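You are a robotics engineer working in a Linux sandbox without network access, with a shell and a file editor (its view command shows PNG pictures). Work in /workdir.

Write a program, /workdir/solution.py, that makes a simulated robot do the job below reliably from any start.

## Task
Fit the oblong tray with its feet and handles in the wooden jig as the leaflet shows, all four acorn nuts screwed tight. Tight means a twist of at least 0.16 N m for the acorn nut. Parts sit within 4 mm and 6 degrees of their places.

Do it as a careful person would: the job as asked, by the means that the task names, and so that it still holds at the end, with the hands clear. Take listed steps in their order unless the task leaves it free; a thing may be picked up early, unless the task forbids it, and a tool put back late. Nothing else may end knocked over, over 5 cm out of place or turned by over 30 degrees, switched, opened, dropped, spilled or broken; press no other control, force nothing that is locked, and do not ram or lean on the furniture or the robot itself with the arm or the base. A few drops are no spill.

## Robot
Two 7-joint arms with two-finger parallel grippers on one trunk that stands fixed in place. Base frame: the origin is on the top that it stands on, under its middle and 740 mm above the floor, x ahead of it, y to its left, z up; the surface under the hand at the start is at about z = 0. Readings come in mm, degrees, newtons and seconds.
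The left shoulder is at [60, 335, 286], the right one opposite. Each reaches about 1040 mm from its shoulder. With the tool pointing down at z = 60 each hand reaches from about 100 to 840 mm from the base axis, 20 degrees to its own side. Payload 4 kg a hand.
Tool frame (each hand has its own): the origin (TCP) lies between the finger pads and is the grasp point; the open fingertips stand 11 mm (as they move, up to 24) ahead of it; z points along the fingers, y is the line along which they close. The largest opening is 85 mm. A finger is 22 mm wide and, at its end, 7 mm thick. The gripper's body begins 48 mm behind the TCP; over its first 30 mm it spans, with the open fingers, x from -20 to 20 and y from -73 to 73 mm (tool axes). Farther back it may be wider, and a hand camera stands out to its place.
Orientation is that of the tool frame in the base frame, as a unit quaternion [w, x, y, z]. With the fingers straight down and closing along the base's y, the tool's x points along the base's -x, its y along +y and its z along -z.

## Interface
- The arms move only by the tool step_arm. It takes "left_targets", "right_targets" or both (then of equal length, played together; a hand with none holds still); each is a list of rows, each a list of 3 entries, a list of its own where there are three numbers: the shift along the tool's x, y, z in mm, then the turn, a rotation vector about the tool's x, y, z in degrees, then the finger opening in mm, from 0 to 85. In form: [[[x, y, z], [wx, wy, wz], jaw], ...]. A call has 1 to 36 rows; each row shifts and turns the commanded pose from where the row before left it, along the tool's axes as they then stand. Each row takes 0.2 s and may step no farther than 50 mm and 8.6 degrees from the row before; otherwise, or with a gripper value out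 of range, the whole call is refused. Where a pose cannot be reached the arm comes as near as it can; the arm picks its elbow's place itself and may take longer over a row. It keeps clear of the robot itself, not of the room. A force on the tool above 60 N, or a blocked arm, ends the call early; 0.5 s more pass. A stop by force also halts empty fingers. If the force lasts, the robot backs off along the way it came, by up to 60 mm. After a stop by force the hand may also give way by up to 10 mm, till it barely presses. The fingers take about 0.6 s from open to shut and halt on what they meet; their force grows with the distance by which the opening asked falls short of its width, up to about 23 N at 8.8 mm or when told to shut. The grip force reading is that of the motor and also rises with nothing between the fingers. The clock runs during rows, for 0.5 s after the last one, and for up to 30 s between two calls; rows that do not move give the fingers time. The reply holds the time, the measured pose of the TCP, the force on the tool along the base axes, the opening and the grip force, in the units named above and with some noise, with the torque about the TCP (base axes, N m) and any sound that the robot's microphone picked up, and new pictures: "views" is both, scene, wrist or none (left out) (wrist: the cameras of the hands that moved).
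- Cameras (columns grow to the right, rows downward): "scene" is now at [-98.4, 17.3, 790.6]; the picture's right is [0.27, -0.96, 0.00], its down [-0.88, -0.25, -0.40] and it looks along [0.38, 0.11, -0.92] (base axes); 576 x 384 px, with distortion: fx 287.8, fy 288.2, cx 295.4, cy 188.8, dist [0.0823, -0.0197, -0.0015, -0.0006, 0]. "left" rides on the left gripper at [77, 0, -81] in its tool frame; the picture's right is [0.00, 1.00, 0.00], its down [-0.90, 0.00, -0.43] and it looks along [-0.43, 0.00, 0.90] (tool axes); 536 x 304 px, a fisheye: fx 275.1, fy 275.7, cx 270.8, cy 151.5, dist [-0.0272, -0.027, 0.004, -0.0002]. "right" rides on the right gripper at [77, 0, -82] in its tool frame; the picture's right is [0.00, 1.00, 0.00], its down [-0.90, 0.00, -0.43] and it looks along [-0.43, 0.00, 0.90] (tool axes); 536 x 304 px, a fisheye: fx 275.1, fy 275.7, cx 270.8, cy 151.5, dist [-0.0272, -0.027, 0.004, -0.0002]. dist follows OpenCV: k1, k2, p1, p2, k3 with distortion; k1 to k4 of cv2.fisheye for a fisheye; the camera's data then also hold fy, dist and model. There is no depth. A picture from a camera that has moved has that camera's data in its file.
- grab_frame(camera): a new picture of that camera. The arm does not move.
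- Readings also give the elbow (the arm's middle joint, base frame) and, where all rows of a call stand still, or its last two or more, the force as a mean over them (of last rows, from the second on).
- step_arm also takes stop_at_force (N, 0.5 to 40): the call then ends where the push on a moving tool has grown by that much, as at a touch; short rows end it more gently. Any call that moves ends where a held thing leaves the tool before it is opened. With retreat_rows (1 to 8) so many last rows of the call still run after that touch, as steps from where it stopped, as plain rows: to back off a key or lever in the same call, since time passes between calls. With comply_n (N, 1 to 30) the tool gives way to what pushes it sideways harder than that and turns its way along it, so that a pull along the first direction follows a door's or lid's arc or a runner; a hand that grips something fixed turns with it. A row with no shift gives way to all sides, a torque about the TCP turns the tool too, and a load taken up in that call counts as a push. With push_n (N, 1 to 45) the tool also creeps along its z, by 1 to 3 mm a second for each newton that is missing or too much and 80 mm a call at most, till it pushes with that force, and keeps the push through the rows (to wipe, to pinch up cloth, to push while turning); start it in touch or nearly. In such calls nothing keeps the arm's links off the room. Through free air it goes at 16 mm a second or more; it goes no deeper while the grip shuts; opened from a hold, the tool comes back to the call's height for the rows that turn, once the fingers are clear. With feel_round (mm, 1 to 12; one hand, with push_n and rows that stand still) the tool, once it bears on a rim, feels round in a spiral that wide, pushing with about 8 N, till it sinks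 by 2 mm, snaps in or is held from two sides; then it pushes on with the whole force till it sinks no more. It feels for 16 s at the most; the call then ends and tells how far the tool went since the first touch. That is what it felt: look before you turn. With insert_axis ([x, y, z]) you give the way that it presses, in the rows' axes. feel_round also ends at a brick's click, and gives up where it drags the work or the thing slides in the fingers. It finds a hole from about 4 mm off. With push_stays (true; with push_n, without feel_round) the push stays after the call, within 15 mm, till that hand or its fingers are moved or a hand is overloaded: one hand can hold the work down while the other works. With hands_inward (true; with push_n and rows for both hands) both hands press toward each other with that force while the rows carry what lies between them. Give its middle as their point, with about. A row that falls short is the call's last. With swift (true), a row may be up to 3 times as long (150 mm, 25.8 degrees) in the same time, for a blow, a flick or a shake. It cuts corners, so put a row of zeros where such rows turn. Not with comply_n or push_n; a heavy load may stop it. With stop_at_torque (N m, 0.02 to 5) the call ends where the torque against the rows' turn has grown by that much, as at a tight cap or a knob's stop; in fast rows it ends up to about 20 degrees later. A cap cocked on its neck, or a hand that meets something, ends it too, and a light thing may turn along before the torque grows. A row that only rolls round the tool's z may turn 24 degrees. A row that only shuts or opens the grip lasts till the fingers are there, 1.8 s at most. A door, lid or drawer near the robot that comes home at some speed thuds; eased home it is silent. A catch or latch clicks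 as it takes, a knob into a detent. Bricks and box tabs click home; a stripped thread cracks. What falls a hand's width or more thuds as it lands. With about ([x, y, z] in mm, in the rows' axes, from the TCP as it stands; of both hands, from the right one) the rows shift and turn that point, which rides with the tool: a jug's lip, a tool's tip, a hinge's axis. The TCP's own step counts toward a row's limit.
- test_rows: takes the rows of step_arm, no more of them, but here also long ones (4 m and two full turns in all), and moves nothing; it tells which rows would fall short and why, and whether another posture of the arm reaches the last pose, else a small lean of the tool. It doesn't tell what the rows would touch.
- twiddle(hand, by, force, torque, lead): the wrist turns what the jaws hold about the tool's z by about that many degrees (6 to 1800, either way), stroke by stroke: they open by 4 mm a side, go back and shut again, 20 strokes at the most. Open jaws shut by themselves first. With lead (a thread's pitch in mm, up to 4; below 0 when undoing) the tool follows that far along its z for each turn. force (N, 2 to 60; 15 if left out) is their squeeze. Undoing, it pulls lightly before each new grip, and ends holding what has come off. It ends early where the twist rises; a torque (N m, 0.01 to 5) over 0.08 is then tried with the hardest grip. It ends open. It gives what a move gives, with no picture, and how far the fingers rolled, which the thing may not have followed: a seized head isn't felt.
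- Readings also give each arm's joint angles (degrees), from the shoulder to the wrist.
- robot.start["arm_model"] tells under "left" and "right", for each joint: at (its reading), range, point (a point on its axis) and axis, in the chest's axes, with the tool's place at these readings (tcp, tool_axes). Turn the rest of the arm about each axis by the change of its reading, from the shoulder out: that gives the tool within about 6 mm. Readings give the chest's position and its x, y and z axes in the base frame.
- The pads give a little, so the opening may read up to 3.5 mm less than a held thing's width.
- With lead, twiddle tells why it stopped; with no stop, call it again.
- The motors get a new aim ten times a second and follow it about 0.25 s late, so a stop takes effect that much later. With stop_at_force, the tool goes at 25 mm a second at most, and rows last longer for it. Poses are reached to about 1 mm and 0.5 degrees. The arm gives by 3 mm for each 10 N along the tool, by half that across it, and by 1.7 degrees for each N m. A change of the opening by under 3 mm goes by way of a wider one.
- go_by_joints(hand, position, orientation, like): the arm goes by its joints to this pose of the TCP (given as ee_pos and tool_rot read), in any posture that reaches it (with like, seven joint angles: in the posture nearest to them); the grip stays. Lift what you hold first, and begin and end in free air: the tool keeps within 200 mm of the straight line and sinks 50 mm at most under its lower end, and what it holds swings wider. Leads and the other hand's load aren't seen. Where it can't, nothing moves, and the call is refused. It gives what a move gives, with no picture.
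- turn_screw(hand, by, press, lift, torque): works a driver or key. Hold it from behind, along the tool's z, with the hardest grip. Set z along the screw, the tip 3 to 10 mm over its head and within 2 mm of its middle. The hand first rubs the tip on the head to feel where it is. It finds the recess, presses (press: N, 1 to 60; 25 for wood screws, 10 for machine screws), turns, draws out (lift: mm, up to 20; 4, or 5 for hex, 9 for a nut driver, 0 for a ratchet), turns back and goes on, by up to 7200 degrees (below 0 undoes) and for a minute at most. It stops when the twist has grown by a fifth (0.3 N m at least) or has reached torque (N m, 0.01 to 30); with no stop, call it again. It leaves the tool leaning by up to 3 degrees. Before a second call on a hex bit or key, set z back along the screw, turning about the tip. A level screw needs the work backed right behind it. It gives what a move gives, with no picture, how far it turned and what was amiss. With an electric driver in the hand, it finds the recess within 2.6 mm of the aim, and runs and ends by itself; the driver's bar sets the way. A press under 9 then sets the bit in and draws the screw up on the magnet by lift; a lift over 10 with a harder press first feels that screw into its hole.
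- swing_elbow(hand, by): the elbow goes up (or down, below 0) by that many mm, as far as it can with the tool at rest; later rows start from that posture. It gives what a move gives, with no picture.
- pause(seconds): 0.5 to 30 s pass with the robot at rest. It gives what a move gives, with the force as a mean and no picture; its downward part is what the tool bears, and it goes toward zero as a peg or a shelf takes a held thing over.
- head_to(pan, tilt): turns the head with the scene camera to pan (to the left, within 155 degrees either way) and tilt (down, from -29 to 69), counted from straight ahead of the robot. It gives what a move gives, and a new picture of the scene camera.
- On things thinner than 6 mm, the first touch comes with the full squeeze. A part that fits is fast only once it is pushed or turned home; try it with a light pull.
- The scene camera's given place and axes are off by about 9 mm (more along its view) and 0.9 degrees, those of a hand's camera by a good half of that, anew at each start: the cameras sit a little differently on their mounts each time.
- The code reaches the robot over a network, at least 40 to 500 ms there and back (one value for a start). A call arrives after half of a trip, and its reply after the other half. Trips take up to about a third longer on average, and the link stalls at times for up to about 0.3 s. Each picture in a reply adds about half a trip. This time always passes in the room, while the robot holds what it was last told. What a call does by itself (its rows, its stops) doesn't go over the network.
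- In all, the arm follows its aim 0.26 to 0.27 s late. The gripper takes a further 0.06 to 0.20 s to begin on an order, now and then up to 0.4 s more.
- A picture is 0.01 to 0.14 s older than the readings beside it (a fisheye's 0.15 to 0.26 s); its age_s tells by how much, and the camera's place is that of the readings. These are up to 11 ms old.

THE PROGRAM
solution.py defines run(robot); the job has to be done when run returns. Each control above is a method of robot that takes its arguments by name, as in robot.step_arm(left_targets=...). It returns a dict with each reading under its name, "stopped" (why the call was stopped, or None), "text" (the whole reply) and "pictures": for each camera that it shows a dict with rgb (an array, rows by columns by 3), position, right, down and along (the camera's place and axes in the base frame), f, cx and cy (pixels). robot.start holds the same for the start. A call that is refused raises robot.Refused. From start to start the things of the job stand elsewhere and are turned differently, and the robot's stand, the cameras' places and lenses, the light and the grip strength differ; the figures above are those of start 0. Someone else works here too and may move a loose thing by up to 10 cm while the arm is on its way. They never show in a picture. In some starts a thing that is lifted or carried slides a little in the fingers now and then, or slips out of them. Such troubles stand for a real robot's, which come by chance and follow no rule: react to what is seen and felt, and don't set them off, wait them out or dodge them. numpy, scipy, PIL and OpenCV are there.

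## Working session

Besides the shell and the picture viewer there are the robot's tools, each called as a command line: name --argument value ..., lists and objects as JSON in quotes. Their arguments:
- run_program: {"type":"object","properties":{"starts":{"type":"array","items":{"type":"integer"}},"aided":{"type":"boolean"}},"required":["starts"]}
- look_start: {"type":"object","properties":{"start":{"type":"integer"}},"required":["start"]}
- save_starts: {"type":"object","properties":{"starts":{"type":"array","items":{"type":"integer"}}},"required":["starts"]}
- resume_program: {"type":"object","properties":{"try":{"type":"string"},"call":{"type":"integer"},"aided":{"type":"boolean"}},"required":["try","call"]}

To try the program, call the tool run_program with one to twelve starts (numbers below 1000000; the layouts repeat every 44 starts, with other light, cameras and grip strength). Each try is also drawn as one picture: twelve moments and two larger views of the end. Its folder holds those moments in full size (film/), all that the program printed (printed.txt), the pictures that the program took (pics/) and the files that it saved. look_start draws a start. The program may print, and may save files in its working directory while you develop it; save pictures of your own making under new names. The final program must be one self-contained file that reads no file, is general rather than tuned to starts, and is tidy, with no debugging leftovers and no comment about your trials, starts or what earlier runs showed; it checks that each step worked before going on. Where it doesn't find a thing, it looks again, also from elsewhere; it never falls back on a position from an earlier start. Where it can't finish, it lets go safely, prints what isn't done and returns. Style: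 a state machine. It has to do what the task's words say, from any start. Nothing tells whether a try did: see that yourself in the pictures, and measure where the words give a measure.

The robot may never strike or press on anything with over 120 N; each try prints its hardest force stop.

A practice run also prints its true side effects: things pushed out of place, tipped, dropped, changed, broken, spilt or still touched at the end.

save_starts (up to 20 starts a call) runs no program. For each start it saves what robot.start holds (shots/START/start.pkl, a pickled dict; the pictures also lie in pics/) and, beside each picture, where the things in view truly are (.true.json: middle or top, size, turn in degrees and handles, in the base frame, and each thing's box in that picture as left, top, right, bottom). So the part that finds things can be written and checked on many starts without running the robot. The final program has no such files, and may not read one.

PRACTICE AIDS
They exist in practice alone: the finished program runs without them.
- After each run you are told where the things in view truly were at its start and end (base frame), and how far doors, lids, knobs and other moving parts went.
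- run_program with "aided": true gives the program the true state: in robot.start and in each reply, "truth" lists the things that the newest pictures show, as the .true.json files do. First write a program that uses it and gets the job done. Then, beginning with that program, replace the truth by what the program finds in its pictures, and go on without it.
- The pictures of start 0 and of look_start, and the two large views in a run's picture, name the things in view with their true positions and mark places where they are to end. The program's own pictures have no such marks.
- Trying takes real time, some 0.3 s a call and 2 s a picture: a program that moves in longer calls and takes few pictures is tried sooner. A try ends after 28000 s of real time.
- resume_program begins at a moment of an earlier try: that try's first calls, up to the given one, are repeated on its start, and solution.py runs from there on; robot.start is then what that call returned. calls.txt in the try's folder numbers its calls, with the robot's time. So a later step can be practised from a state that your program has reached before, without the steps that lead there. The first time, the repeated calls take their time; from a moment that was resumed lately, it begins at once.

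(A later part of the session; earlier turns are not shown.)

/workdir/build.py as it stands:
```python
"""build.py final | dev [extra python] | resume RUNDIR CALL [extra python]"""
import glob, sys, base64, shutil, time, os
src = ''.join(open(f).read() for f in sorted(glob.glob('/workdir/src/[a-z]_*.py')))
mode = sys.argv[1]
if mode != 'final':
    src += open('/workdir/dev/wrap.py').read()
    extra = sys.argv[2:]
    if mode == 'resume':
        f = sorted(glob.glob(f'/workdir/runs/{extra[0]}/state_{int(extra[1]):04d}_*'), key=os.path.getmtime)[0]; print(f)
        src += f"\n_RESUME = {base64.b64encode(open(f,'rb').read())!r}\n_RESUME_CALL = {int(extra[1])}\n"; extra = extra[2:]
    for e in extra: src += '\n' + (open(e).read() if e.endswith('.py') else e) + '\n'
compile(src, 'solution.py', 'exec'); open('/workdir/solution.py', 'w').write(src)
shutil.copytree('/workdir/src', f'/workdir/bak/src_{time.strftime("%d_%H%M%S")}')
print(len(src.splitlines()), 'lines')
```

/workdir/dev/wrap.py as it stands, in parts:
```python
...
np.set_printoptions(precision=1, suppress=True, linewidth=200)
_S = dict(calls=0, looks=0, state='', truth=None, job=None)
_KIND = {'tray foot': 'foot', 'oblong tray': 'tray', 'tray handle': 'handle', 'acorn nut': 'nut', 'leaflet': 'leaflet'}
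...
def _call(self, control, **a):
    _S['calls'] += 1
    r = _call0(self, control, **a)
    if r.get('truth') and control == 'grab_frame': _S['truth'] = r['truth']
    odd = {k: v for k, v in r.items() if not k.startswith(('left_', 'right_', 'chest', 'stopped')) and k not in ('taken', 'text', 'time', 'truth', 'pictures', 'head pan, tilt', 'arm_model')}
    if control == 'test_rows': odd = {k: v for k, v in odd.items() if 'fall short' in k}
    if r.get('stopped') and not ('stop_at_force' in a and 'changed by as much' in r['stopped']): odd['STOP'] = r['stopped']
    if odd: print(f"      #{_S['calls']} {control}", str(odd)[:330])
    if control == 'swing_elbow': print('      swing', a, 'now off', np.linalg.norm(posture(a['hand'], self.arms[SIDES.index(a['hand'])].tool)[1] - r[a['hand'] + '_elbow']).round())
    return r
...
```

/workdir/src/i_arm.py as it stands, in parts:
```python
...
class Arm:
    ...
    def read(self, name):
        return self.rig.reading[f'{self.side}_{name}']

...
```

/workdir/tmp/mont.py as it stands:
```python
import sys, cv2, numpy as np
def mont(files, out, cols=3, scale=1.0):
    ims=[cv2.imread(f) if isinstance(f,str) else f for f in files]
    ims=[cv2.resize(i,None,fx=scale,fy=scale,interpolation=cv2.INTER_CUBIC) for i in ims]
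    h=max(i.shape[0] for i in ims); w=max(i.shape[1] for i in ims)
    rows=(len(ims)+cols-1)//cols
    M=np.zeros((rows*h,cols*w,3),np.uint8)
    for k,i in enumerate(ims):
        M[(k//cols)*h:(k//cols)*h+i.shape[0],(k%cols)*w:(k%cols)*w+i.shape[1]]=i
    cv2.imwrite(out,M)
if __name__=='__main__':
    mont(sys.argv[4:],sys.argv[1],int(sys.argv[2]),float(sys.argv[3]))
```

```bash
cd /workdir; python3 - <<'EOF'
s = open('dev/wrap.py').read()
s = s.replace("""_S = dict(calls=0""", """_LOG = open('log.txt', 'w')
def print(*a, **k):
    _bi.print(*a, file=_LOG, flush=True)
    if not str(a[0]).startswith(('  ', '[')): _bi.print(f"@{_S['job'].rig.reading['time']:.0f}s #{_S['calls']}" if _S['job'] else '', *a)
_S = dict(calls=0""")
s = s.replace("""'head pan, tilt', 'arm_model')}""", """'head pan, tilt', 'arm_model') and 'joints allow' not in k}""")
open('dev/wrap.py', 'w').write(s)
EOF
python3 build.py dev; cat dev/load.py; cat tmp/looks.py; ls runs/025_start0 | head -80; cat runs/025_start0/printed.txt | cut -c1-260 | tail -70
```

```text
2052 lines
import glob as _g, sys as _s, pickle, json, time
_s.path.insert(0,'/workdir/tmp')
from mont import mont
for _f in sorted(_g.glob('/workdir/src/[a-z]_*.py')): exec(compile(open(_f).read(),_f,'exec'))
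np.set_printoptions(precision=2,suppress=True,linewidth=200)
def start(s): return pickle.load(open(f'/workdir/shots/{s}/start.pkl','rb'))
def snap(r,n):
    d=pickle.load(open(_g.glob(f'/workdir/runs/{r:03d}*/snap_{n:03d}_*')[0],'rb')); return d
def truth(s):
    out=[]
    for c in('scene','left','right'):
        for t in json.load(open(f'/workdir/shots/{s}/pics/000_{c}.true.json'))['things']:
            if not any(t['name']==o['name'] and np.allclose(t['centre'],o['centre'],atol=3) for o in out): out.append(t)
    return out
def tool_of(r,side):
    q=r[side+'_tool_rot']; T=shift(*r[side+'_ee_pos']); T[:3,:3]=Rotation.from_quat([*q[1:],q[0]]).as_matrix(); return T
MOUNT0={'left':vec(3.54,-12.16,-10.15,-0.49,-0.5,0.04),'right':vec(-0.75,-0.72,0.02,-0.27,0,-0.26),'scene':vec(1.96,-0.7,8,-0.26,0.17,0.1)}
_cams={}
def cams(s):
    if s not in _cams:
        st=start(s); _cams[s]={c:Camera(table_colour(st['pictures'][c]),MOUNT0[c].copy() if s==0 else np.zeros(6)) for c in('scene','left','right')}
    return _cams[s]
def mkview(pic,r,name,cam):
    B=[TRUNK]; blocks=[]
    for side in SIDES:
        T=tool_of(r,side); w=min(85,max(0,r[side+'_gripper_width']))
        if side==name: blocks=[carry(T,b) for b in finger_blocks(w)]
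        else: B.append(carry_balls(T,hand_balls(round(w))))
        B.append(link_balls(side,vec(*r[side+'_elbow']),wrist_of(T)))
    return View(pic,cam,np.vstack(B),blocks)
def startview(s,name):
    st=start(s); return mkview(st['pictures'][name],st,name,cams(s)[name])
def snapview(r,n):
    d=snap(r,n); p=d['pic']
    name='scene' if p['model']!='fisheye' else min(SIDES,key=lambda s:np.linalg.norm(vec(*d['last'][s+'_ee_pos'])-p['position']))
    v=mkview(p,d['last'],name,cams(0)[name]); v.tool=tool_of(d['last'],name) if name!='scene' else None; v.truth=d.get('truth'); v.last=d['last']
    return v
def draw(view,items,k=2,crop=None,reach=1.5):
    im=cv2.resize((255*np.clip(view.picture['rgb']/255.,0,1)**0.75).astype(np.uint8)[...,::-1],None,fx=k,fy=k,interpolation=cv2.INTER_CUBIC)
    for kind,pose in items:
        P,_=edge_points(kind,pose,view.lens)
        for u in view.lens.project(carry(pose,P)): cv2.circle(im,tuple(np.round((u+.5)*k-.5).astype(int)),1 if k>3 else 0,(255,0,0),-1)
        if reach:
            for u in Edges(view,kind,pose,reach).pixels: cv2.circle(im,tuple(np.round((u+.5)*k-.5).astype(int)),1 if k>3 else 0,(0,255,0),-1)
    if crop:
        c=view.lens.project(carry(items[0][1],middle(items[0][0])))*k
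        im=cv2.getRectSubPix(im,crop,(float(round(c[0])),float(round(c[1]))))
    return im
def tpose(t):
    """true pose of an upright thing"""
    return upright(*t['centre'][:2],t['foot_top_z'][0],t['yaw'])
KIND={'tray foot':'foot','oblong tray':'tray','tray handle':'handle','acorn nut':'nut','leaflet':'leaflet'}
def ps(P): return f"{place(P).round(2)} yaw {yaw_of(P):.2f} tilt {tilt_of(P):.2f}"
def home(side): return upright(340,260*OUTWARD[side],450,180)@DOWN
def parked(side):
    T=home(side); return np.vstack([carry_balls(T,hand_balls(40)),link_balls(side,posture(side,T)[1],wrist_of(T))])
def truebench(s,L=None):
    L=L or pickle.load(open('/workdir/dev/layouts.pkl','rb')); l=L[s]; T=truth(s)
    tray=[tpose(t) for t in T if 'oblong' in t['name']][0]
    lf=[tpose(t) for t in T if 'leaflet' in t['name']][0]
    jig=l.get('cjig')
    if jig is None: jig=shift(*(place(tray)-place(l['tray']))*(0.8,0.8,0))@l['jig']
    b=Bench(l['top'],jig,lf,l.get('cwall',l['wall']@shift(y=10)))
    b.loose=[Thing(KIND[t['name']],tpose(t)) for t in T if KIND.get(t['name']) in SEAT_HEIGHT]; b.slots=slots_of(jig)
    return b
import zlib
def look(run,n,final_mount=True):
    D=_g.glob(f'/workdir/runs/{run}*')[0]; d=pickle.loads(zlib.decompress(open(f'{D}/look_{n:03d}.pkl','rb').read()))
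    d['pic']['rgb']=cv2.imdecode(d['pic']['rgb'],1); mount=d['mount']
    if final_mount and not mount.any():
        st=sorted(_g.glob(f'{D}/state_*'))
        if st: mount=state(st[0])['cameras'][d['name']].mount
    v=mkview(d['pic'],d['last'],d['name'],Camera(d['wood'],mount)); v.d=d; v.truth=d['truth']; v.number=n
    if d['name']!='scene': v.tool=tool_of(d['last'],d['name'])
    if d['bench']:
        B=d['bench']; v.bench=Bench(B['top'].astype(float),B['jig'],B['leaflet'],B['wall'],[Thing(*p) for p in B['loose']],slots_of(B['jig']))
        for s,f in zip(v.bench.slots,B['filled']): s.filled=f
    return v
class _U(pickle.Unpickler):
    def persistent_load(self,n): return globals()[n]
def state(f):
    import io; return _U(io.BytesIO(zlib.decompress(open(f,'rb').read()))).load()
exec(open('dev/load.py').read())
import sys
cols=int(sys.argv[1]); sc=float(sys.argv[2]); ims=[]
for a in sys.argv[3:]:
    r,n=a.split(':')
    for k in n.split(','):
        for j in (range(int(k.split('-')[0]),int(k.split('-')[1])+1) if '-' in k else [int(k)]):
            v=look(r,j); im=(255*(v.picture['rgb'][...,::-1]/255.)**0.8).astype(np.uint8).copy(); cv2.putText(im,f"{r} L{j} {v.d['state']} {v.d['name']}",(5,15),0,0.5,(0,255,0)); ims.append(im)
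mont(ims,'tmp/m.png',cols,sc)
calls.txt
film
film.png
look_000.pkl
look_001.pkl
look_002.pkl
look_003.pkl
look_004.pkl
look_005.pkl
look_006.pkl
look_007.pkl
look_008.pkl
look_009.pkl
look_010.pkl
look_011.pkl
look_012.pkl
look_013.pkl
look_014.pkl
look_015.pkl
look_016.pkl
look_017.pkl
look_018.pkl
look_019.pkl
look_020.pkl
look_021.pkl
look_022.pkl
look_023.pkl
look_024.pkl
pics
printed.txt
solution.py
state_0080_choose.pkl
state_0081_approach.pkl
state_0085_grasp.pkl
state_0092_carry.pkl
state_0096_seat.pkl
state_0102_release.pkl
state_0106_choose.pkl
state_0107_approach.pkl
state_0111_grasp.pkl
state_0118_carry.pkl
state_0122_seat.pkl
state_0128_release.pkl
state_0132_choose.pkl
      loose nut (352.3 -125.0 0.0 y-0.3 t0.0) q0.36
      loose handle (207.7 -332.7 0.0 y88.5 t0.0) q0.51
      loose foot (347.6 -112.4 0.0 y37.6 t0.0) q1.02
      loose nut (531.4 -20.5 0.0 y0.6 t0.0) q0.88
      loose nut (515.3 -109.3 0.0 y-1.3 t0.0) q1.01
      loose nut (256.0 -146.2 0.0 y3.6 t0.0) q0.98
      loose nut (519.2 -187.5 0.0 y0.0 t0.0) q0.72
      loose foot (241.6 104.4 0.0 y-4.0 t0.0) q0.89
      loose foot (260.0 16.9 0.0 y5.4 t0.0) q0.88
      leaflet (718.9 136.2 0.0 y-87.4 t0.0) wall (814.9 136.1 0.0 y-90.0 t0.0)
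[111s #80 cpu11] choose
      plan foot (241.6 104.4 0.0 y-4.0 t0.0) q0.89 -> foot 1: right cost 0.1 skew 0.0 goal (327.2 152.2 11.0 y-0.0 t0.0)
[111s #81 cpu11] approach
      #83 step_arm {"right joints allow a turn about the tool's z of": [70.0, -360.0]}
      spot L17 foot q1.33 (241 104 0) err[-0.5 0.3 -0.5 y0.6 T0 z0] | foot q0.87 (260 17 0) err[-1.1 -0.5 -0.5 y-0.7 T0 z0]
[124s #85 cpu12] grasp
      #86 step_arm {"right joints allow a turn about the tool's z of": [70.0, -360.0]}
      #87 step_arm {"right joints allow a turn about the tool's z of": [80.0, -360.0]}
      #88 step_arm {"right joints allow a turn about the tool's z of": [80.0, -360.0]}
      #89 step_arm {"right joints allow a turn about the tool's z of": [80.0, -360.0]}
      fit grasp L18 foot (240.3 104.0 0.0 y-1.9 t0.0) m0.92 s0.54 d[-1.2 -0.3  0.   0.   0.  -0.4] err[-0.7 -0.0 -0.5 y0.1 T0 z0]
      #92 step_arm {"right joints allow a turn about the tool's z of": [80.0, -360.0]}
[134s #92 cpu12] carry
      #94 step_arm {"right joints allow a turn about the tool's z of": [80.0, -350.0]}
      fit has_slid L19 foot (324.4 152.3 35.1 y0.7 t2.1) m0.88 s0.56 d[-0.8  0.3  0.5  1.2  1.4  0.9] err[-0.9 -0.2 0.6 y0.7 T0 z35]
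[138s #96 cpu12] seat
      #97 step_arm {"right joints allow a turn about the tool's z of": [80.0, -350.0]}
      #98 step_arm {"right joints allow a turn about the tool's z of": [80.0, -350.0]}
      #99 step_arm {"right joints allow a turn about the tool's z of": [80.0, -350.0]}
      #100 step_arm {"right joints allow a turn about the tool's z of": [80.0, -350.0]}
      lowered: off goal [ 0.9 -0.8  6.8 -0.2 -0.1  0. ] F[-0.3, 0.6, -0.6] w22.7 touch
      #101 step_arm {"right joints allow a turn about the tool's z of": [80.0, -350.0]}
      #102 step_arm {"right joints allow a turn about the tool's z of": [80.0, -350.0]}
      lowered: off goal [-0.3 -0.   0.1 -0.   0.2  0. ] F[0.5, -0.2, -0.1] w22.7 touch
[151s #102 cpu12] release
      #103 step_arm {"right joints allow a turn about the tool's z of": [80.0, -350.0]}
      #104 step_arm {"right joints allow a turn about the tool's z of": [80.0, -350.0]}
      fit shows L20 foot (326.8 152.7 11.0 y89.9 t0.0) m0.77 s1.00 d[-0.4  0.6  0.   0.   0.  -0. ] err[-1.2 0.7 -0.5 y-0.1 T0 z11]
[156s #106 cpu12] choose
      plan foot (259.9 16.5 0.0 y4.3 t0.0) q0.87 -> foot 2: right cost 0.2 skew 0.2 goal (431.2 152.1 11.0 y-0.0 t0.0)
[156s #107 cpu12] approach
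      #109 step_arm {"right joints allow a turn about the tool's z of": [80.0, -360.0]}
      spot L21 foot q1.34 (260 17 0) err[-1.1 -0.2 -0.5 y1.6 T0 z0]
[160s #111 cpu13] grasp
      #112 step_arm {"right joints allow a turn about the tool's z of": [80.0, -360.0]}
      #113 step_arm {"right joints allow a turn about the tool's z of": [80.0, -360.0]}
      #114 step_arm {"right joints allow a turn about the tool's z of": [80.0, -360.0]}
      #115 step_arm {"right joints allow a turn about the tool's z of": [80.0, -360.0]}
      fit grasp L22 foot (258.6 15.9 0.0 y5.7 t0.0) m0.94 s0.50 d[-1.3 -1.   0.   0.   0.  -0.9] err[-0.4 -0.1 -0.5 y-0.3 T0 z0]
      #118 step_arm {"right joints allow a turn about the tool's z of": [80.0, -360.0]}
[170s #118 cpu13] carry
      #120 step_arm {"right joints allow a turn about the tool's z of": [60.0, -330.0]}
      fit has_slid L23 foot (430.3 153.5 35.0 y-0.2 t0.7) m0.89 s0.51 d[-0.3 -0.2  0.2  0.5  0.4 -0.3] err[-0.6 -0.7 -0.5 y-0.2 T0 z35]
[174s #122 cpu13] seat
      #123 step_arm {"right joints allow a turn about the tool's z of": [70.0, -330.0]}
      #124 step_arm {"right joints allow a turn about the tool's z of": [70.0, -330.0]}
      #125 step_arm {"right joints allow a turn about the tool's z of": [70.0, -330.0]}
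      #126 step_arm {"right joints allow a turn about the tool's z of": [70.0, -330.0]}
      lowered: off goal [-0.4 -0.8  4.5  0.1  0.   0.1] F[-0.8, 0.7, -0.5] w22.9 touch
      #127 step_arm {"right joints allow a turn about the tool's z of": [70.0, -330.0]}
      #128 step_arm {"right joints allow a turn about the tool's z of": [70.0, -330.0]}
      lowered: off goal [ 0.4 -0.6  0.1 -0.1 -0.1 -0.2] F[-1.2, 0.0, 0.0] w22.9 touch
[189s #128 cpu13] release
      #129 step_arm {"right joints allow a turn about the tool's z of": [70.0, -330.0]}
      #130 step_arm {"right joints allow a turn about the tool's z of": [60.0, -330.0]}
      fit shows L24 foot (431.2 151.9 11.0 y88.6 t0.0) m0.79 s1.00 d[-0.1 -0.2  0.   0.   0.  -1.4] err[-0.8 -0.1 -0.5 y-1.4 T0 z11]
[194s #132 cpu13] choose
      #134 step_arm {"right joints allow a turn about the tool's z of": [160.0, -190.0]}
not done: foot 3, foot 4, tray, handle 1, handle 2, nut 1, nut 2, nut 3, nut 4
END 198s calls 134 looks 25 cpu 13 mishaps 0
```

run_program --starts '[0,1,2,3,4,5]' --aided true

```text
start 0: the program ran to its end; ended at 1290 s after 775 calls; force stops 0; side effects: none; picture: runs/026_start0/film.png
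truly, at the start (base frame, mm): tray foot middle [242.0, 104.0, 24.0], turned -92.0 degrees; tray foot middle [261.0, 17.0, 24.0], turned 95.0 degrees; tray foot middle [348.0, -113.0, 24.0], turned -56.0 degrees; tray foot middle [526.0, -305.0, 24.0], turned 172.0 degrees; oblong tray middle [326.0, 377.0, 12.0], turned 25.0 degrees; tray handle middle [105.0, -205.0, 25.0], turned -114.0 degrees; tray handle middle [208.0, -333.0, 25.0], turned 89.0 degrees; acorn nut middle [520.0, -188.0, 15.0], turned -7.0 degrees; acorn nut middle [257.0, -146.0, 15.0], turned 94.0 degrees; acorn nut middle [532.0, -20.0, 15.0], turned -94.0 degrees; acorn nut middle [516.0, -109.0, 15.0], turned -133.0 degrees; leaflet middle [717.0, 136.0, 133.0], turned -88.0 degrees
truly, at the end (base frame, mm): tray foot middle [328.0, 152.0, 35.0], turned -91.0 degrees; tray foot middle [432.0, 152.0, 35.0], turned 89.0 degrees; oblong tray middle [380.0, 50.0, 55.0], turned -90.0 degrees; tray handle middle [380.0, 152.0, 71.0], turned -90.0 degrees; tray handle middle [379.0, -52.0, 71.0], turned 90.0 degrees; acorn nut middle [520.0, -188.0, 15.0], turned -7.0 degrees; acorn nut middle [257.0, -146.0, 15.0], turned 94.0 degrees; acorn nut middle [328.0, 152.0, 64.0], turned -86.0 degrees; acorn nut middle [432.0, 152.0, 64.0], turned -167.0 degrees
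@395s #266 the handle has slid in the fingers
@428s #290 the handle has slid in the fingers
@460s #314 the handle has slid in the fingers
@930s #532 the nut 2 is not tight yet
@991s #572 the nut 2 is not tight yet
@1050s #612 the nut 2 is not tight yet
@1107s #652 the nut 2 is not tight yet
@1164s #692 the nut 2 is not tight yet
@1224s #732 the nut 2 is not tight yet
@1283s #772 the nut 2 is not tight yet
@1290s #775 not done: nut 2, nut 3, nut 4
@1290s #775 END 1290s calls 775 looks 81 cpu 35 mishaps 10

start 1: the program ran to its end; ended at 1385 s after 708 calls; force stops 0; side effects: none; picture: runs/026_start1/film.png
truly, at the start (base frame, mm): tray foot middle [419.0, 70.0, 24.0], turned 109.0 degrees; tray foot middle [332.0, -9.0, 24.0], turned 170.0 degrees; tray foot middle [502.0, -76.0, 24.0], turned 71.0 degrees; tray foot middle [122.0, 41.0, 24.0], turned -66.0 degrees; oblong tray middle [896.0, 149.0, 12.0], turned 19.0 degrees; tray handle middle [679.0, -128.0, 25.0], turned 80.0 degrees; tray handle middle [322.0, -80.0, 25.0], turned -91.0 degrees; acorn nut middle [667.0, 218.0, 15.0], turned 59.0 degrees; acorn nut middle [334.0, -221.0, 15.0], turned 162.0 degrees; acorn nut middle [424.0, -11.0, 15.0], turned -33.0 degrees; acorn nut middle [548.0, 118.0, 15.0], turned 137.0 degrees; leaflet middle [628.0, -308.0, 133.0], turned 178.0 degrees
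truly, at the end (base frame, mm): oblong tray middle [600.0, 19.0, 55.0], turned 0.0 degrees; tray handle middle [702.0, 20.0, 71.0], turned 0.0 degrees; tray handle middle [498.0, 19.0, 71.0], turned -180.0 degrees; acorn nut middle [400.0, -103.0, 15.0], turned -16.0 degrees; acorn nut middle [498.0, 72.0, 64.0], turned 169.0 degrees; acorn nut middle [702.0, -32.0, 64.0], turned -130.0 degrees; acorn nut middle [702.0, 71.0, 64.0], turned -144.0 degrees
@939s #464 the nut has slid in the fingers
@980s #493 the nut has slid in the fingers
@1023s #522 the nut has slid in the fingers
@1066s #551 the nut has slid in the fingers
@1384s #708 no nut within reach is to be found
@1384s #708 not done: nut 4
@1384s #708 END 1384s calls 708 looks 111 cpu 61 mishaps 4

start 2: the program ran to its end; ended at 1429 s after 703 calls; force stops 0; side effects: none; picture: runs/026_start2/film.png
truly, at the start (base frame, mm): tray foot middle [148.0, -340.0, 24.0], turned 157.0 degrees; tray foot middle [154.0, -173.0, 24.0], turned 108.0 degrees; tray foot middle [352.0, -308.0, 24.0], turned -38.0 degrees; tray foot middle [271.0, -131.0, 24.0], turned -45.0 degrees; oblong tray middle [385.0, 423.0, 12.0], turned -41.0 degrees; tray handle middle [496.0, -40.0, 25.0], turned -24.0 degrees; tray handle middle [459.0, -187.0, 25.0], turned -65.0 degrees; acorn nut middle [279.0, -207.0, 15.0], turned -19.0 degrees; acorn nut middle [421.0, -381.0, 15.0], turned 85.0 degrees; acorn nut middle [212.0, -231.0, 15.0], turned 91.0 degrees; acorn nut middle [217.0, -289.0, 15.0], turned 84.0 degrees; leaflet middle [696.0, 60.0, 133.0], turned -88.0 degrees
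truly, at the end (base frame, mm): tray foot middle [432.0, -52.0, 35.0], turned -180.0 degrees; tray foot middle [328.0, -52.0, 35.0], turned -90.0 degrees; oblong tray middle [380.0, 50.0, 55.0], turned -90.0 degrees; tray handle middle [380.0, 152.0, 71.0], turned -90.0 degrees; tray handle middle [379.0, -52.0, 71.0], turned -90.0 degrees; acorn nut middle [328.0, 152.0, 64.0], turned 77.0 degrees; acorn nut middle [421.0, -381.0, 15.0], turned 85.0 degrees; acorn nut middle [432.0, 152.0, 64.0], turned 54.0 degrees; acorn nut middle [217.0, -289.0, 15.0], turned 84.0 degrees
@967s #458 the nut 2 is not tight yet
@1048s #499 the nut 2 is not tight yet
@1127s #539 the nut 2 is not tight yet
@1196s #579 the nut 2 is not tight yet
@1278s #620 the nut 2 is not tight yet
@1347s #660 the nut 2 is not tight yet
@1422s #700 the nut 2 is not tight yet
@1428s #703 not done: nut 2, nut 3, nut 4
@1428s #703 END 1428s calls 703 looks 66 cpu 30 mishaps 7

start 3: the program ran to its end; ended at 1543 s after 975 calls; force stops 0; side effects: none; picture: runs/026_start3/film.png
truly, at the start (base frame, mm): tray foot middle [410.0, -113.0, 24.0], turned -70.0 degrees; tray foot middle [308.0, -333.0, 24.0], turned -89.0 degrees; tray foot middle [263.0, -346.0, 24.0], turned -154.0 degrees; tray foot middle [84.0, -137.0, 24.0], turned 50.0 degrees; oblong tray middle [334.0, 384.0, 12.0], turned -50.0 degrees; tray handle middle [373.0, -184.0, 25.0], turned 89.0 degrees; tray handle middle [387.0, -323.0, 25.0], turned -4.0 degrees; acorn nut middle [129.0, -44.0, 15.0], turned -166.0 degrees; acorn nut middle [228.0, 164.0, 15.0], turned -77.0 degrees; acorn nut middle [207.0, -250.0, 15.0], turned -170.0 degrees; acorn nut middle [360.0, -115.0, 15.0], turned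 25.0 degrees; leaflet middle [675.0, 95.0, 133.0], turned -89.0 degrees
truly, at the end (base frame, mm): oblong tray middle [329.0, 51.0, 55.0], turned -90.0 degrees; tray handle middle [330.0, 152.0, 71.0], turned 90.0 degrees; tray handle middle [329.0, -52.0, 71.0], turned -90.0 degrees; acorn nut middle [498.0, -8.0, 15.0], turned -111.0 degrees; acorn nut middle [278.0, 152.0, 64.0], turned -45.0 degrees; acorn nut middle [465.0, -133.0, 15.0], turned -177.0 degrees; acorn nut middle [382.0, 152.0, 64.0], turned -8.0 degrees
@876s #495 the nut has slid in the fingers
@913s #525 the nut has slid in the fingers
@950s #554 the nut has slid in the fingers
@987s #583 the nut has slid in the fingers
@1028s #616 the nut has slid in the fingers
@1028s #616 the left arm finds no way to [ 402. -166.   58.]
@1028s #616 the left arm finds no way to [ 402. -166.   58.]
@1028s #616 the left arm finds no way to [ 402. -166.   58.]
@1060s #640 the nut has slid in the fingers
@1060s #640 the left arm finds no way to [ 402. -167.   58.]
@1060s #640 the left arm finds no way to [ 402. -167.   58.]
@1060s #640 the left arm finds no way to [ 402. -167.   58.]
@1090s #664 the nut has slid in the fingers
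@1090s #664 the left arm finds no way to [ 401. -167.   57.]
@1090s #664 the left arm finds no way to [ 401. -167.   57.]
@1090s #664 the left arm finds no way to [ 401. -167.   57.]
@1121s #688 the nut has slid in the fingers
@1121s #688 the left arm finds no way to [ 401. -168.   57.]
@1121s #688 the left arm finds no way to [ 401. -168.   57.]
@1121s #688 the left arm finds no way to [ 401. -168.   57.]
@1153s #712 the nut has slid in the fingers
@1153s #712 the left arm finds no way to [ 402. -167.   58.]
@1153s #712 the left arm finds no way to [ 402. -167.   58.]
@1153s #712 the left arm finds no way to [ 402. -167.   58.]
@1184s #736 the nut has slid in the fingers
@1184s #736 the left arm finds no way to [ 402. -167.   58.]
@1184s #736 the left arm finds no way to [ 402. -167.   58.]
@1184s #736 the left arm finds no way to [ 402. -167.   58.]
@1537s #973 no nut within reach is to be found
@1543s #975 not done: nut 3, nut 4
@1543s #975 END 1543s calls 975 looks 162 cpu 79 mishaps 28

start 4: the program ran to its end; ended at 1333 s after 666 calls; force stops 0; side effects: none; picture: runs/026_start4/film.png
truly, at the start (base frame, mm): tray foot middle [295.0, 203.0, 24.0], turned -117.0 degrees; tray foot middle [113.0, 6.0, 24.0], turned 94.0 degrees; tray foot middle [67.0, 85.0, 24.0], turned -165.0 degrees; tray foot middle [322.0, -38.0, 24.0], turned 112.0 degrees; oblong tray middle [813.0, 128.0, 12.0], turned -142.0 degrees; tray handle middle [388.0, -118.0, 25.0], turned 68.0 degrees; tray handle middle [234.0, 5.0, 25.0], turned 150.0 degrees; acorn nut middle [357.0, 208.0, 15.0], turned 14.0 degrees; acorn nut middle [491.0, 62.0, 15.0], turned -104.0 degrees; acorn nut middle [514.0, 144.0, 15.0], turned 165.0 degrees; acorn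 nut middle [450.0, 135.0, 15.0], turned -19.0 degrees; leaflet middle [541.0, -350.0, 133.0], turned 176.0 degrees
truly, at the end (base frame, mm): oblong tray middle [551.0, -29.0, 55.0], turned 180.0 degrees; tray handle middle [653.0, -31.0, 71.0], turned 180.0 degrees; tray handle middle [449.0, -30.0, 71.0], turned 180.0 degrees; acorn nut middle [448.0, 22.0, 64.0], turned -9.0 degrees; acorn nut middle [652.0, 22.0, 64.0], turned 74.0 degrees; acorn nut middle [652.0, -82.0, 64.0], turned -20.0 degrees; leaflet middle [541.0, -350.0, 133.0], turned 176.0 degrees
@638s #385 the nut 1 is not tight yet
@902s #454 step_arm was refused: row 1 steps farther than a row can; nothing moved
@1326s #663 no nut within reach is to be found
@1333s #666 not done: nut 4
@1333s #666 END 1333s calls 666 looks 94 cpu 44 mishaps 2

start 5: the program ran to its end; ended at 516 s after 320 calls; force stops 0; side effects: none; picture: runs/026_start5/film.png
truly, at the start (base frame, mm): tray foot middle [399.0, -89.0, 24.0], turned -40.0 degrees; tray foot middle [132.0, 54.0, 24.0], turned -169.0 degrees; tray foot middle [212.0, 60.0, 24.0], turned -12.0 degrees; tray foot middle [325.0, -162.0, 24.0], turned 3.0 degrees; oblong tray middle [861.0, 153.0, 12.0], turned 22.0 degrees; tray handle middle [321.0, -68.0, 25.0], turned 180.0 degrees; tray handle middle [172.0, -167.0, 25.0], turned 60.0 degrees; acorn nut middle [246.0, -60.0, 15.0], turned -27.0 degrees; acorn nut middle [548.0, 133.0, 15.0], turned 19.0 degrees; acorn nut middle [385.0, 157.0, 15.0], turned 115.0 degrees; acorn nut middle [152.0, 9.0, 15.0], turned -79.0 degrees; leaflet middle [636.0, -327.0, 133.0], turned -174.0 degrees
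truly, at the end (base frame, mm): tray foot middle [399.0, -89.0, 24.0], turned -40.0 degrees; tray foot middle [652.0, -82.0, 35.0], turned -180.0 degrees; tray foot middle [448.0, 22.0, 35.0], turned 0.0 degrees; tray foot middle [448.0, -82.0, 35.0], turned 0.0 degrees; oblong tray middle [861.0, 153.0, 12.0], turned 22.0 degrees; tray handle middle [321.0, -68.0, 25.0], turned 180.0 degrees; tray handle middle [172.0, -167.0, 25.0], turned 60.0 degrees; acorn nut middle [246.0, -60.0, 15.0], turned -27.0 degrees; acorn nut middle [548.0, 133.0, 15.0], turned 19.0 degrees; acorn nut middle [385.0, 157.0, 15.0], turned 115.0 degrees; acorn nut middle [152.0, 9.0, 15.0], turned -79.0 degrees
@509s #317 no foot within reach is to be found
@516s #320 not done: foot 4, tray, handle 1, handle 2, nut 1, nut 2, nut 3, nut 4
@516s #320 END 516s calls 320 looks 62 cpu 35 mishaps 0
```

```bash
cd /workdir; grep -n "" runs/026_start0/log.txt | sed -n '95,260p' | cut -d: -f2- | cut -c1-230
```

```text
[280s #195 cpu19] choose
[280s #195 cpu19] find
      fit search L36 tray (324.2 377.3 0.0 y24.6 t0.0) m0.78 s0.93 d[-3.8  1.3  0.   0.   0.  -0.4] err[-1.8 0.3 -0.3 y-0.4 T0 z0]
[289s #201 cpu19] choose
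      plan tray (324.2 377.3 0.0 y24.6 t0.0) q1.00 -> tray: left cost 0.4 skew 0.0 goal (379.2 50.1 43.0 y-90.0 t0.0)
[289s #202 cpu20] approach
      fit approach L37 tray (320.9 380.0 0.0 y25.4 t0.0) m0.78 s0.67 d[-3.3  2.7  0.   0.   0.   0.8] err[-5.1 3.0 -0.3 y0.4 T0 z0]
[294s #206 cpu20] grasp
[304s #211 cpu20] carry
      swing {'hand': 'left', 'by': 36.411120678303064} now off 44.0
[313s #214 cpu20] line_up_tray
      fit line_up_tray L38 tray (377.8 50.1 77.4 y-90.4 t1.4) m0.94 s0.77 d[ 0.3 -1.6  3.5 -0.1 -1.6 -0.2] err[-1.5 0.1 -1.9 y-0.4 T2 z75]
      fit line_up_tray L38 holes (378.0 50.4 79.0 y-90.3 t1.8) m1.00 s1.00 d[ 0.2  0.3  1.6 -0.1 -0.4  0.1] err[-1.4 0.5 -0.4 y-0.3 T2 z75]
      fit line_up_tray L39 tray (379.9 49.0 73.7 y-90.4 t0.2) m0.97 s0.77 d[-0.2 -0.3 -1.4  0.1  0.3 -0. ] err[-1.1 -0.0 -1.6 y-0.4 T0 z74]
      fit line_up_tray L39 holes (379.9 49.3 75.2 y-90.3 t0.3) m1.00 s1.00 d[-0.   0.3  1.4 -0.2 -0.4  0.1] err[-1.2 0.3 -0.2 y-0.3 T0 z74]
[323s #222 cpu20] seat
      lowered: off goal [ 1.1 -0.5 12.5 -0.  -0.  -0.2] F[-0.5, 0.0, -2.4] w2.5 touch
      lowered: off goal [ 0.1 -0.8 -0.5 -0.2 -0.  -0.3] F[-0.4, 0.0, -3.0] w2.5 touch
[334s #226 cpu20] release
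      fit shows L40 tray (382.6 49.3 43.0 y90.4 t0.0) m0.45 s0.64 d[ 3.4 -0.8  0.   0.   0.   0.4] err[0.6 -0.7 -0.4 y0.4 T0 z43]
      fit shows L41 tray (381.6 51.7 43.0 y90.1 t0.0) m0.74 s0.86 d[2.4 1.5 0.  0.  0.  0.1] err[-0.4 1.7 -0.4 y0.1 T0 z43]
      swing {'hand': 'left', 'by': 25.087313524094156} now off 56.0
      fit shows L42 tray (381.0 49.9 43.0 y90.3 t0.0) m0.74 s0.90 d[ 1.8 -0.2  0.   0.   0.   0.3] err[-1.0 -0.1 -0.4 y0.3 T0 z43]
[354s #241 cpu20] choose
[354s #241 cpu20] inspect
      swing {'hand': 'left', 'by': 11.326181721648027} now off 71.0
      spot L43 nut q0.46 (531 -19 0) err[-1.1 0.7 -0.5 y0.0 T0 z0] | nut q0.40 (513 -108 0) err[-2.7 0.8 -0.5 y0.0 T0 z0]
[365s #246 cpu21] choose
[365s #246 cpu21] find
      spot L44 handle q0.74 (207 -333 0) err[-1.1 -0.2 -0.7 y-0.4 T0 z0] | handle q0.92 (104 -205 0) err[-1.3 -0.1 -0.7 y0.5 T0 z0]
[371s #250 cpu21] choose
      plan handle (103.7 -205.1 0.0 y66.5 t0.0) q0.92 -> handle 1: left cost 0.4 skew 0.1 goal (379.2 152.1 46.0 y90.0 t0.0)
[371s #251 cpu21] approach
      spot L45 handle q1.23 (103 -204 0) err[-1.8 0.6 -0.7 y0.6 T0 z0] | nut-lying q0.46 (175 -334 12) err[-95.3 -182.5 -3.1 y0.0 T0 z0]
[379s #255 cpu22] grasp
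      fit grasp L46 handle (102.7 -204.1 0.0 y66.4 t0.0) m0.90 s0.60 d[-0.5  0.3  0.   0.   0.  -0.2] err[-2.3 0.9 -0.7 y0.4 T0 z0]
[390s #262 cpu22] carry
      fit has_slid L47 handle (378.2 152.2 72.9 y90.9 t4.6) m0.58 s0.65 d[-2.5 -0.3 -3.  -0.2  4.7  1.2] err[-2.8 -0.7 -3.9 y0.9 T0 z76]
the handle has slid in the fingers
[395s #266 cpu22] recover
[395s #266 cpu22] carry
      fit has_slid L48 handle (404.6 -201.2 28.2 y89.3 t3.6) m0.90 s0.63 d[ 2.5  0.6  1.5  0.5 -3.6 -1. ] err[-1.9 0.6 -2.6 y0.3 T5 z25]
[401s #270 cpu22] set_down
      lowered: off goal [-1.7  1.6  1.2  0.2  0.  -0.2] F[0.5, 0.1, -0.8] w12.3 touch
[409s #274 cpu22] choose
      plan handle (398.3 -198.4 0.0 y90.0 t0.0) q0.55 -> handle 1: left cost 0.1 skew 0.1 goal (379.2 152.1 46.0 y90.0 t0.0)
[409s #275 cpu22] approach
      spot L49 handle q1.25 (397 -199 0) err[-1.8 0.2 -0.7 y0.2 T0 z0] | nut q0.47 (514 -110 0) err[-1.8 -0.6 -0.5 y0.0 T0 z0]
[412s #279 cpu23] grasp
      fit grasp L50 handle (397.0 -198.5 0.0 y88.2 t0.0) m0.92 s0.62 d[-0.3  0.3  0.   0.   0.   0. ] err[-2.0 -0.5 -0.7 y0.2 T1 z0]
[422s #286 cpu23] carry
      fit has_slid L51 handle (375.5 152.5 69.0 y91.1 t5.1) m0.60 s0.65 d[-3.3 -0.3 -3.7 -0.4  5.3  1.3] err[-3.4 -0.2 -4.8 y1.1 T1 z73]
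the handle has slid in the fingers
[428s #290 cpu23] recover
[428s #290 cpu23] carry
      fit has_slid L52 handle (405.5 -200.1 27.8 y89.2 t2.3) m0.92 s0.65 d[ 2.5 -0.2  2.7 -0.4 -2.4 -1.1] err[-1.5 0.1 -2.9 y0.2 T5 z24]
[433s #294 cpu23] set_down
      lowered: off goal [-1.6  0.3  0.6  0.2  0.1 -0.2] F[0.7, -0.5, -1.8] w12.3 touch
[442s #298 cpu23] choose
      plan handle (398.4 -199.7 0.0 y90.0 t0.0) q0.55 -> handle 1: left cost 0.1 skew 0.1 goal (379.2 152.1 46.0 y90.0 t0.0)
[442s #299 cpu23] approach
      spot L53 handle q1.28 (396 -199 0) err[-2.5 0.3 -0.7 y-0.4 T0 z0] | nut q0.60 (514 -109 0) err[-1.9 -0.1 -0.5 y0.0 T0 z0]
[445s #303 cpu24] grasp
      fit grasp L54 handle (396.3 -199.1 0.0 y88.7 t0.0) m0.86 s0.61 d[-0.2 -0.5  0.   0.   0.   0.1] err[-2.7 -0.1 -0.7 y-0.3 T0 z0]
[455s #310 cpu24] carry
      fit has_slid L55 handle (377.1 151.6 70.2 y91.2 t4.5) m0.61 s0.65 d[-3.4 -0.6 -3.6 -0.4  4.4  1.4] err[-4.0 -0.3 -4.6 y1.2 T0 z74]
the handle has slid in the fingers
[460s #314 cpu24] recover
[460s #314 cpu24] carry
      fit has_slid L56 handle (405.3 -200.2 28.9 y88.9 t3.4) m0.95 s0.63 d[ 3.1  0.6  2.3  0.6 -3.3 -1.2] err[-2.2 -0.3 -2.9 y-0.1 T4 z26]
[466s #318 cpu24] set_down
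      lowered: off goal [-0.8  0.4  0.4  0.3  0.1 -0.1] F[0.0, -0.2, -1.1] w12.4 touch
[475s #322 cpu24] choose
      plan handle (399.2 -199.6 0.0 y90.0 t0.0) q0.55 -> handle 1: left cost 0.1 skew 0.1 goal (379.2 152.1 46.0 y90.0 t0.0)
[475s #323 cpu24] approach
      spot L57 handle q1.28 (400 -198 0) err[-2.0 -0.2 -0.7 y-0.3 T0 z0] | nut q0.53 (514 -109 0) err[-1.8 -0.3 -0.5 y-0.0 T0 z0]
[479s #327 cpu24] grasp
      fit grasp L58 handle (399.7 -198.5 0.0 y88.7 t0.0) m0.89 s0.60 d[-0.4 -0.4  0.   0.   0.   0. ] err[-2.3 -0.5 -0.7 y-0.3 T1 z0]
[490s #334 cpu25] carry
      fit has_slid L59 handle (375.2 150.7 69.9 y91.0 t2.0) m0.53 s0.63 d[-2.5 -0.5 -3.6 -0.5  1.7  1.2] err[-4.0 -0.1 -4.8 y1.0 T1 z73]
[494s #338 cpu25] seat
      lowered: off goal [ 0.2 -0.3 10.6 -0.1 -0.1  0.2] F[-0.2, 0.3, 0.6] w12.3 touch
      lowered: off goal [ 0.1 -0.3  0.  -0.   0.  -0.2] F[-1.7, 0.5, 0.2] w12.3 touch
[508s #344 cpu25] release
      fit shows L60 handle (378.7 152.6 46.0 y89.3 t0.0) m0.16 s1.00 d[-0.5  0.5  0.   0.   0.  -0.7] err[-2.3 0.6 -0.7 y-0.7 T0 z46]
      fit shows L61 handle (379.7 147.9 46.0 y93.7 t0.0) m0.23 s1.00 d[ 0.5 -4.3  0.   0.   0.   3.7] err[-1.3 -4.1 -0.7 y3.7 T0 z46]
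      fit shows L62 handle (380.5 151.8 46.0 y89.5 t0.0) m0.87 s0.95 d[ 1.4 -0.3  0.   0.   0.  -0.5] err[-0.5 -0.2 -0.7 y-0.5 T0 z46]
[522s #356 cpu25] choose
      plan handle (206.9 -333.2 0.0 y88.6 t0.0) q0.74 -> handle 2: left cost 0.4 skew 0.0 goal (379.2 -51.9 46.0 y90.0 t0.0)
[522s #357 cpu25] approach
      swing {'hand': 'left', 'by': 16.92824667633886} now off 45.0
      spot L63 handle q1.30 (207 -333 0) err[-1.3 0.1 -0.7 y-0.3 T0 z0]
[533s #362 cpu25] grasp
      fit grasp L64 handle (206.1 -332.9 0.0 y88.5 t0.0) m1.00 s0.49 d[-0.5  0.   0.   0.   0.  -0.2] err[-1.9 0.1 -0.7 y-0.5 T1 z0]
[543s #369 cpu26] carry
      fit has_slid L65 handle (378.2 -53.7 72.7 y90.5 t7.0) m0.46 s0.61 d[-1.1 -0.6 -1.8 -0.6  6.8  0.7] err[0.1 0.5 -3.2 y0.5 T1 z74]
[549s #373 cpu26] seat
      lowered: off goal [-0.   0.4  0.2 -0.1 -0.2 -0.2] F[0.3, -0.1, 0.0] w12.3 touch
[559s #377 cpu26] release
      fit shows L66 handle (378.8 -55.0 46.0 y93.3 t0.0) m0.31 s1.00 d[-0.4 -3.2  0.   0.   0.   3.3] err[-2.2 -3.0 -0.7 y3.3 T0 z46]
      fit shows L67 handle (379.2 -55.3 46.0 y93.8 t0.0) m0.22 s1.00 d[-0.  -3.4  0.   0.   0.   3.8] err[-1.8 -3.3 -0.7 y3.8 T0 z46]
      fit shows L68 handle (380.3 -51.4 46.0 y89.2 t0.0) m0.60 s0.95 d[ 1.1  0.5  0.   0.   0.  -0.8] err[-0.7 0.6 -0.7 y-0.8 T0 z46]
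[573s #389 cpu26] choose
[573s #389 cpu26] inspect
      fit shows L69 handle (375.1 151.5 46.0 y87.7 t0.0) m0.16 s1.00 d[-4.1 -0.7  0.   0.   0.  -2.4] err[-5.9 -0.5 -0.7 y-2.3 T0 z46]
      fit shows L70 handle (380.8 150.6 46.0 y89.9 t0.0) m0.46 s1.00 d[ 1.6 -1.6  0.   0.   0.  -0.1] err[-0.2 -1.4 -0.7 y-0.1 T0 z46]
      fit shows L69 handle (379.3 -54.1 46.0 y89.7 t0.0) m0.21 s1.00 d[ 0.1 -2.3  0.   0.   0.  -0.4] err[-1.7 -2.1 -0.7 y-0.3 T0 z46]
      swing {'hand': 'left', 'by': 7.641415007379237} now off 70.0
      fit shows L71 handle (379.6 -53.6 46.0 y92.3 t0.0) m0.18 s1.00 d[ 0.4 -1.7  0.   0.   0.   2.3] err[-1.4 -1.6 -0.7 y2.3 T0 z46]
      fit shows L72 handle (380.3 -51.3 46.0 y90.2 t0.0) m0.91 s0.97 d[1.  0.5 0.  0.  0.  0.2] err[-0.7 0.7 -0.7 y0.2 T0 z46]
      spot L69 nut q0.55 (519 -187 0) err[-1.1 0.6 -0.5 y0.0 T0 z0] | nut q0.79 (515 -109 0) err[-1.2 -0.5 -0.5 y0.0 T0 z0] | nut q0.60 (531 -20 0) err[-0.9 0.4 -0.5 y-0.0 T0 z0]
[601s #408 cpu27] choose
      plan nut (531.4 -20.0 0.0 y0.4 t0.0) q0.79 -> nut 1: right cost 0.4 skew 0.2 goal (327.2 152.1 56.0 y30.0 t0.0)
[601s #409 cpu29] approach
      swing {'hand': 'right', 'by': 12.87830847971486} now off 41.0
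      spot L73 nut q1.46 (532 -20 0) err[-0.0 0.3 -0.5 y0.0 T0 z0] | nut q1.20 (515 -110 0) err[-0.6 -0.6 -0.5 y0.0 T0 z0]
[608s #414 cpu30] grasp
      fit grasp L74 nut (533.9 -22.1 0.0 y-1.4 t0.0) m0.30 s0.62 d[ 1.9 -2.4  0.   0.   0.   0.2] err[1.9 -2.1 -0.5 y0.0 T0 z0]
[619s #421 cpu30] carry
      fit has_slid L75 nut (328.6 153.0 74.0 y29.8 t1.7) m0.35 s0.59 d[ 0.7  0.4 -0.5  0.2 -1.7  0. ] err[0.2 0.9 -0.5 y0.0 T0 z74]
[623s #425 cpu30] seat
      lowered: off goal [-0.2 -0.3  0.1 -0.1 -0.1  0.1] F[0.8, -0.4, 0.1] w23.7 touch
[630s #429 cpu30] release
      fit shows L76 nut (327.8 151.9 49.7 y90.0 t0.0) m0.23 s1.00 d[ 0.6 -0.2  0.   0.   0.  -0. ] err[-0.2 -0.1 -5.8 y-0.0 T0 z56]
      fit shows L76 nut (327.2 152.0 56.0 y90.0 t0.0) m0.48 s1.00 d[ 0.  -0.1  0.   0.   0.  -0. ] err[-0.8 0.0 0.5 y-0.0 T0 z56]
[636s #434 cpu30] choose
[636s #434 cpu30] screw
      stroke T[-0.01, -0.02, 0.01] F[1.8, -0.4, 0.5] w23.9 g22.7
      stroke T[0.12, -0.09, -0.03] F[2.2, -0.5, 0.1] w23.9 g23.0
      stroke T[0.04, -0.05, -0.02] F[0.8, -1.0, 1.9] w23.9 g22.6
      stroke T[0.04, 0.07, -0.02] F[0.0, -1.7, 0.9] w23.9 g22.9
      stroke T[0.16, -0.07, 0.06] F[2.4, 0.8, 0.7] w23.9 g23.2
      stroke T[0.07, -0.01, 0.05] F[0.9, 1.2, -0.2] w23.9 g22.6
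      stroke T[0.09, 0.0, 0.02] F[0.2, 1.4, -0.6] w23.9 g22.7
      #448 step_arm {'STOP': 'stopped in row 24 (right hand): the torque grew by the amount asked; the commanded pose is now the measured one'}
      stroke T[-0.1, -0.06, -0.04] F[-0.3, 0.1, 0.8] w23.9 g22.7
      stroke T[-0.01, -0.01, 0.17] F[1.6, -2.3, 2.5] w23.9 g22.5
      stroke T[0.06, 0.02, 0.2] F[-1.9, 2.8, 0.1] w24.0 g22.8
[751s #460 cpu30] choose
      plan nut (515.4 -109.6 0.0 y0.6 t0.0) q1.20 -> nut 2: right cost 0.4 skew 0.2 goal (431.2 152.1 56.0 y0.0 t0.0)
[751s #461 cpu32] approach
      swing {'hand': 'right', 'by': 18.321797263183953} now off 42.0
      spot L77 nut q1.24 (518 -188 0) err[-1.6 -0.1 -0.5 y0.0 T0 z0] | nut q1.39 (514 -110 0) err[-1.9 -0.8 -0.5 y-0.0 T0 z0]
[760s #466 cpu33] grasp
      fit grasp L78 nut (512.9 -108.3 0.0 y4.5 t0.0) m0.62 s0.59 d[-1.1  1.5  0.   0.   0.  -0.9] err[-1.1 -0.3 -0.5 y-0.0 T0 z0]
[771s #473 cpu33] carry
      fit has_slid L79 nut (430.0 153.8 76.0 y0.4 t1.0) m0.69 s0.59 d[-0.7  0.1 -0.3 -0.4  0.8  0.1] err[-1.8 -0.3 -0.5 y-0.0 T0 z76]
[775s #477 cpu33] seat
      lowered: off goal [-0.3 -0.5 -0.1 -0.1  0.2 -0.2] F[-1.7, -0.5, -0.2] w23.5 touch
[782s #481 cpu33] release
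      fit shows L80 nut (426.3 153.2 49.7 y90.0 t0.0) m0.61 s1.00 d[-4.8  1.1  0.   0.   0.   0. ] err[-5.7 1.2 -5.8 y0.0 T0 z56]
      fit shows L80 nut (431.5 151.3 56.0 y90.0 t0.0) m0.56 s1.00 d[ 0.3 -0.8  0.   0.   0.  -0. ] err[-0.5 -0.7 0.5 y0.0 T0 z56]
[788s #486 cpu33] choose
[788s #486 cpu33] screw
      stroke T[0.03, -0.06, 0.01] F[1.4, -1.4, 2.5] w23.5 g22.8
      stroke T[0.08, -0.06, -0.06] F[0.5, -0.5, 0.1] w23.5 g22.8
      stroke T[0.08, -0.01, 0.02] F[3.3, 0.7, 1.7] w23.5 g23.6
      stroke T[0.12, -0.07, 0.01] F[2.7, 0.7, 0.5] w24.0 g23.0
      stroke T[0.07, -0.01, 0.05] F[2.3, -0.3, 1.0] w23.7 g22.3
      stroke T[0.12, -0.06, 0.0] F[1.9, 0.4, 0.6] w23.7 g22.9
      stroke T[0.1, -0.09, 0.01] F[1.5, -1.0, 1.8] w23.9 g22.8
      #500 step_arm {'STOP': 'stopped in row 23 (right hand): the torque grew by the amount asked; the commanded pose is now the measured one'}
      stroke T[-0.1, -0.03, -0.08] F[-0.4, 0.9, 0.5] w23.6 g22.1
      stroke T[0.01, 0.02, 0.12] F[1.9, -1.5, 1.7] w23.8 g23.0
      stroke T[0.0, 0.01, 0.11] F[0.1, -0.7, 0.9] w23.6 g23.0
      stroke T[0.06, 0.09, 0.11] F[-1.6, 0.0, -1.5] w23.8 g23.4
```

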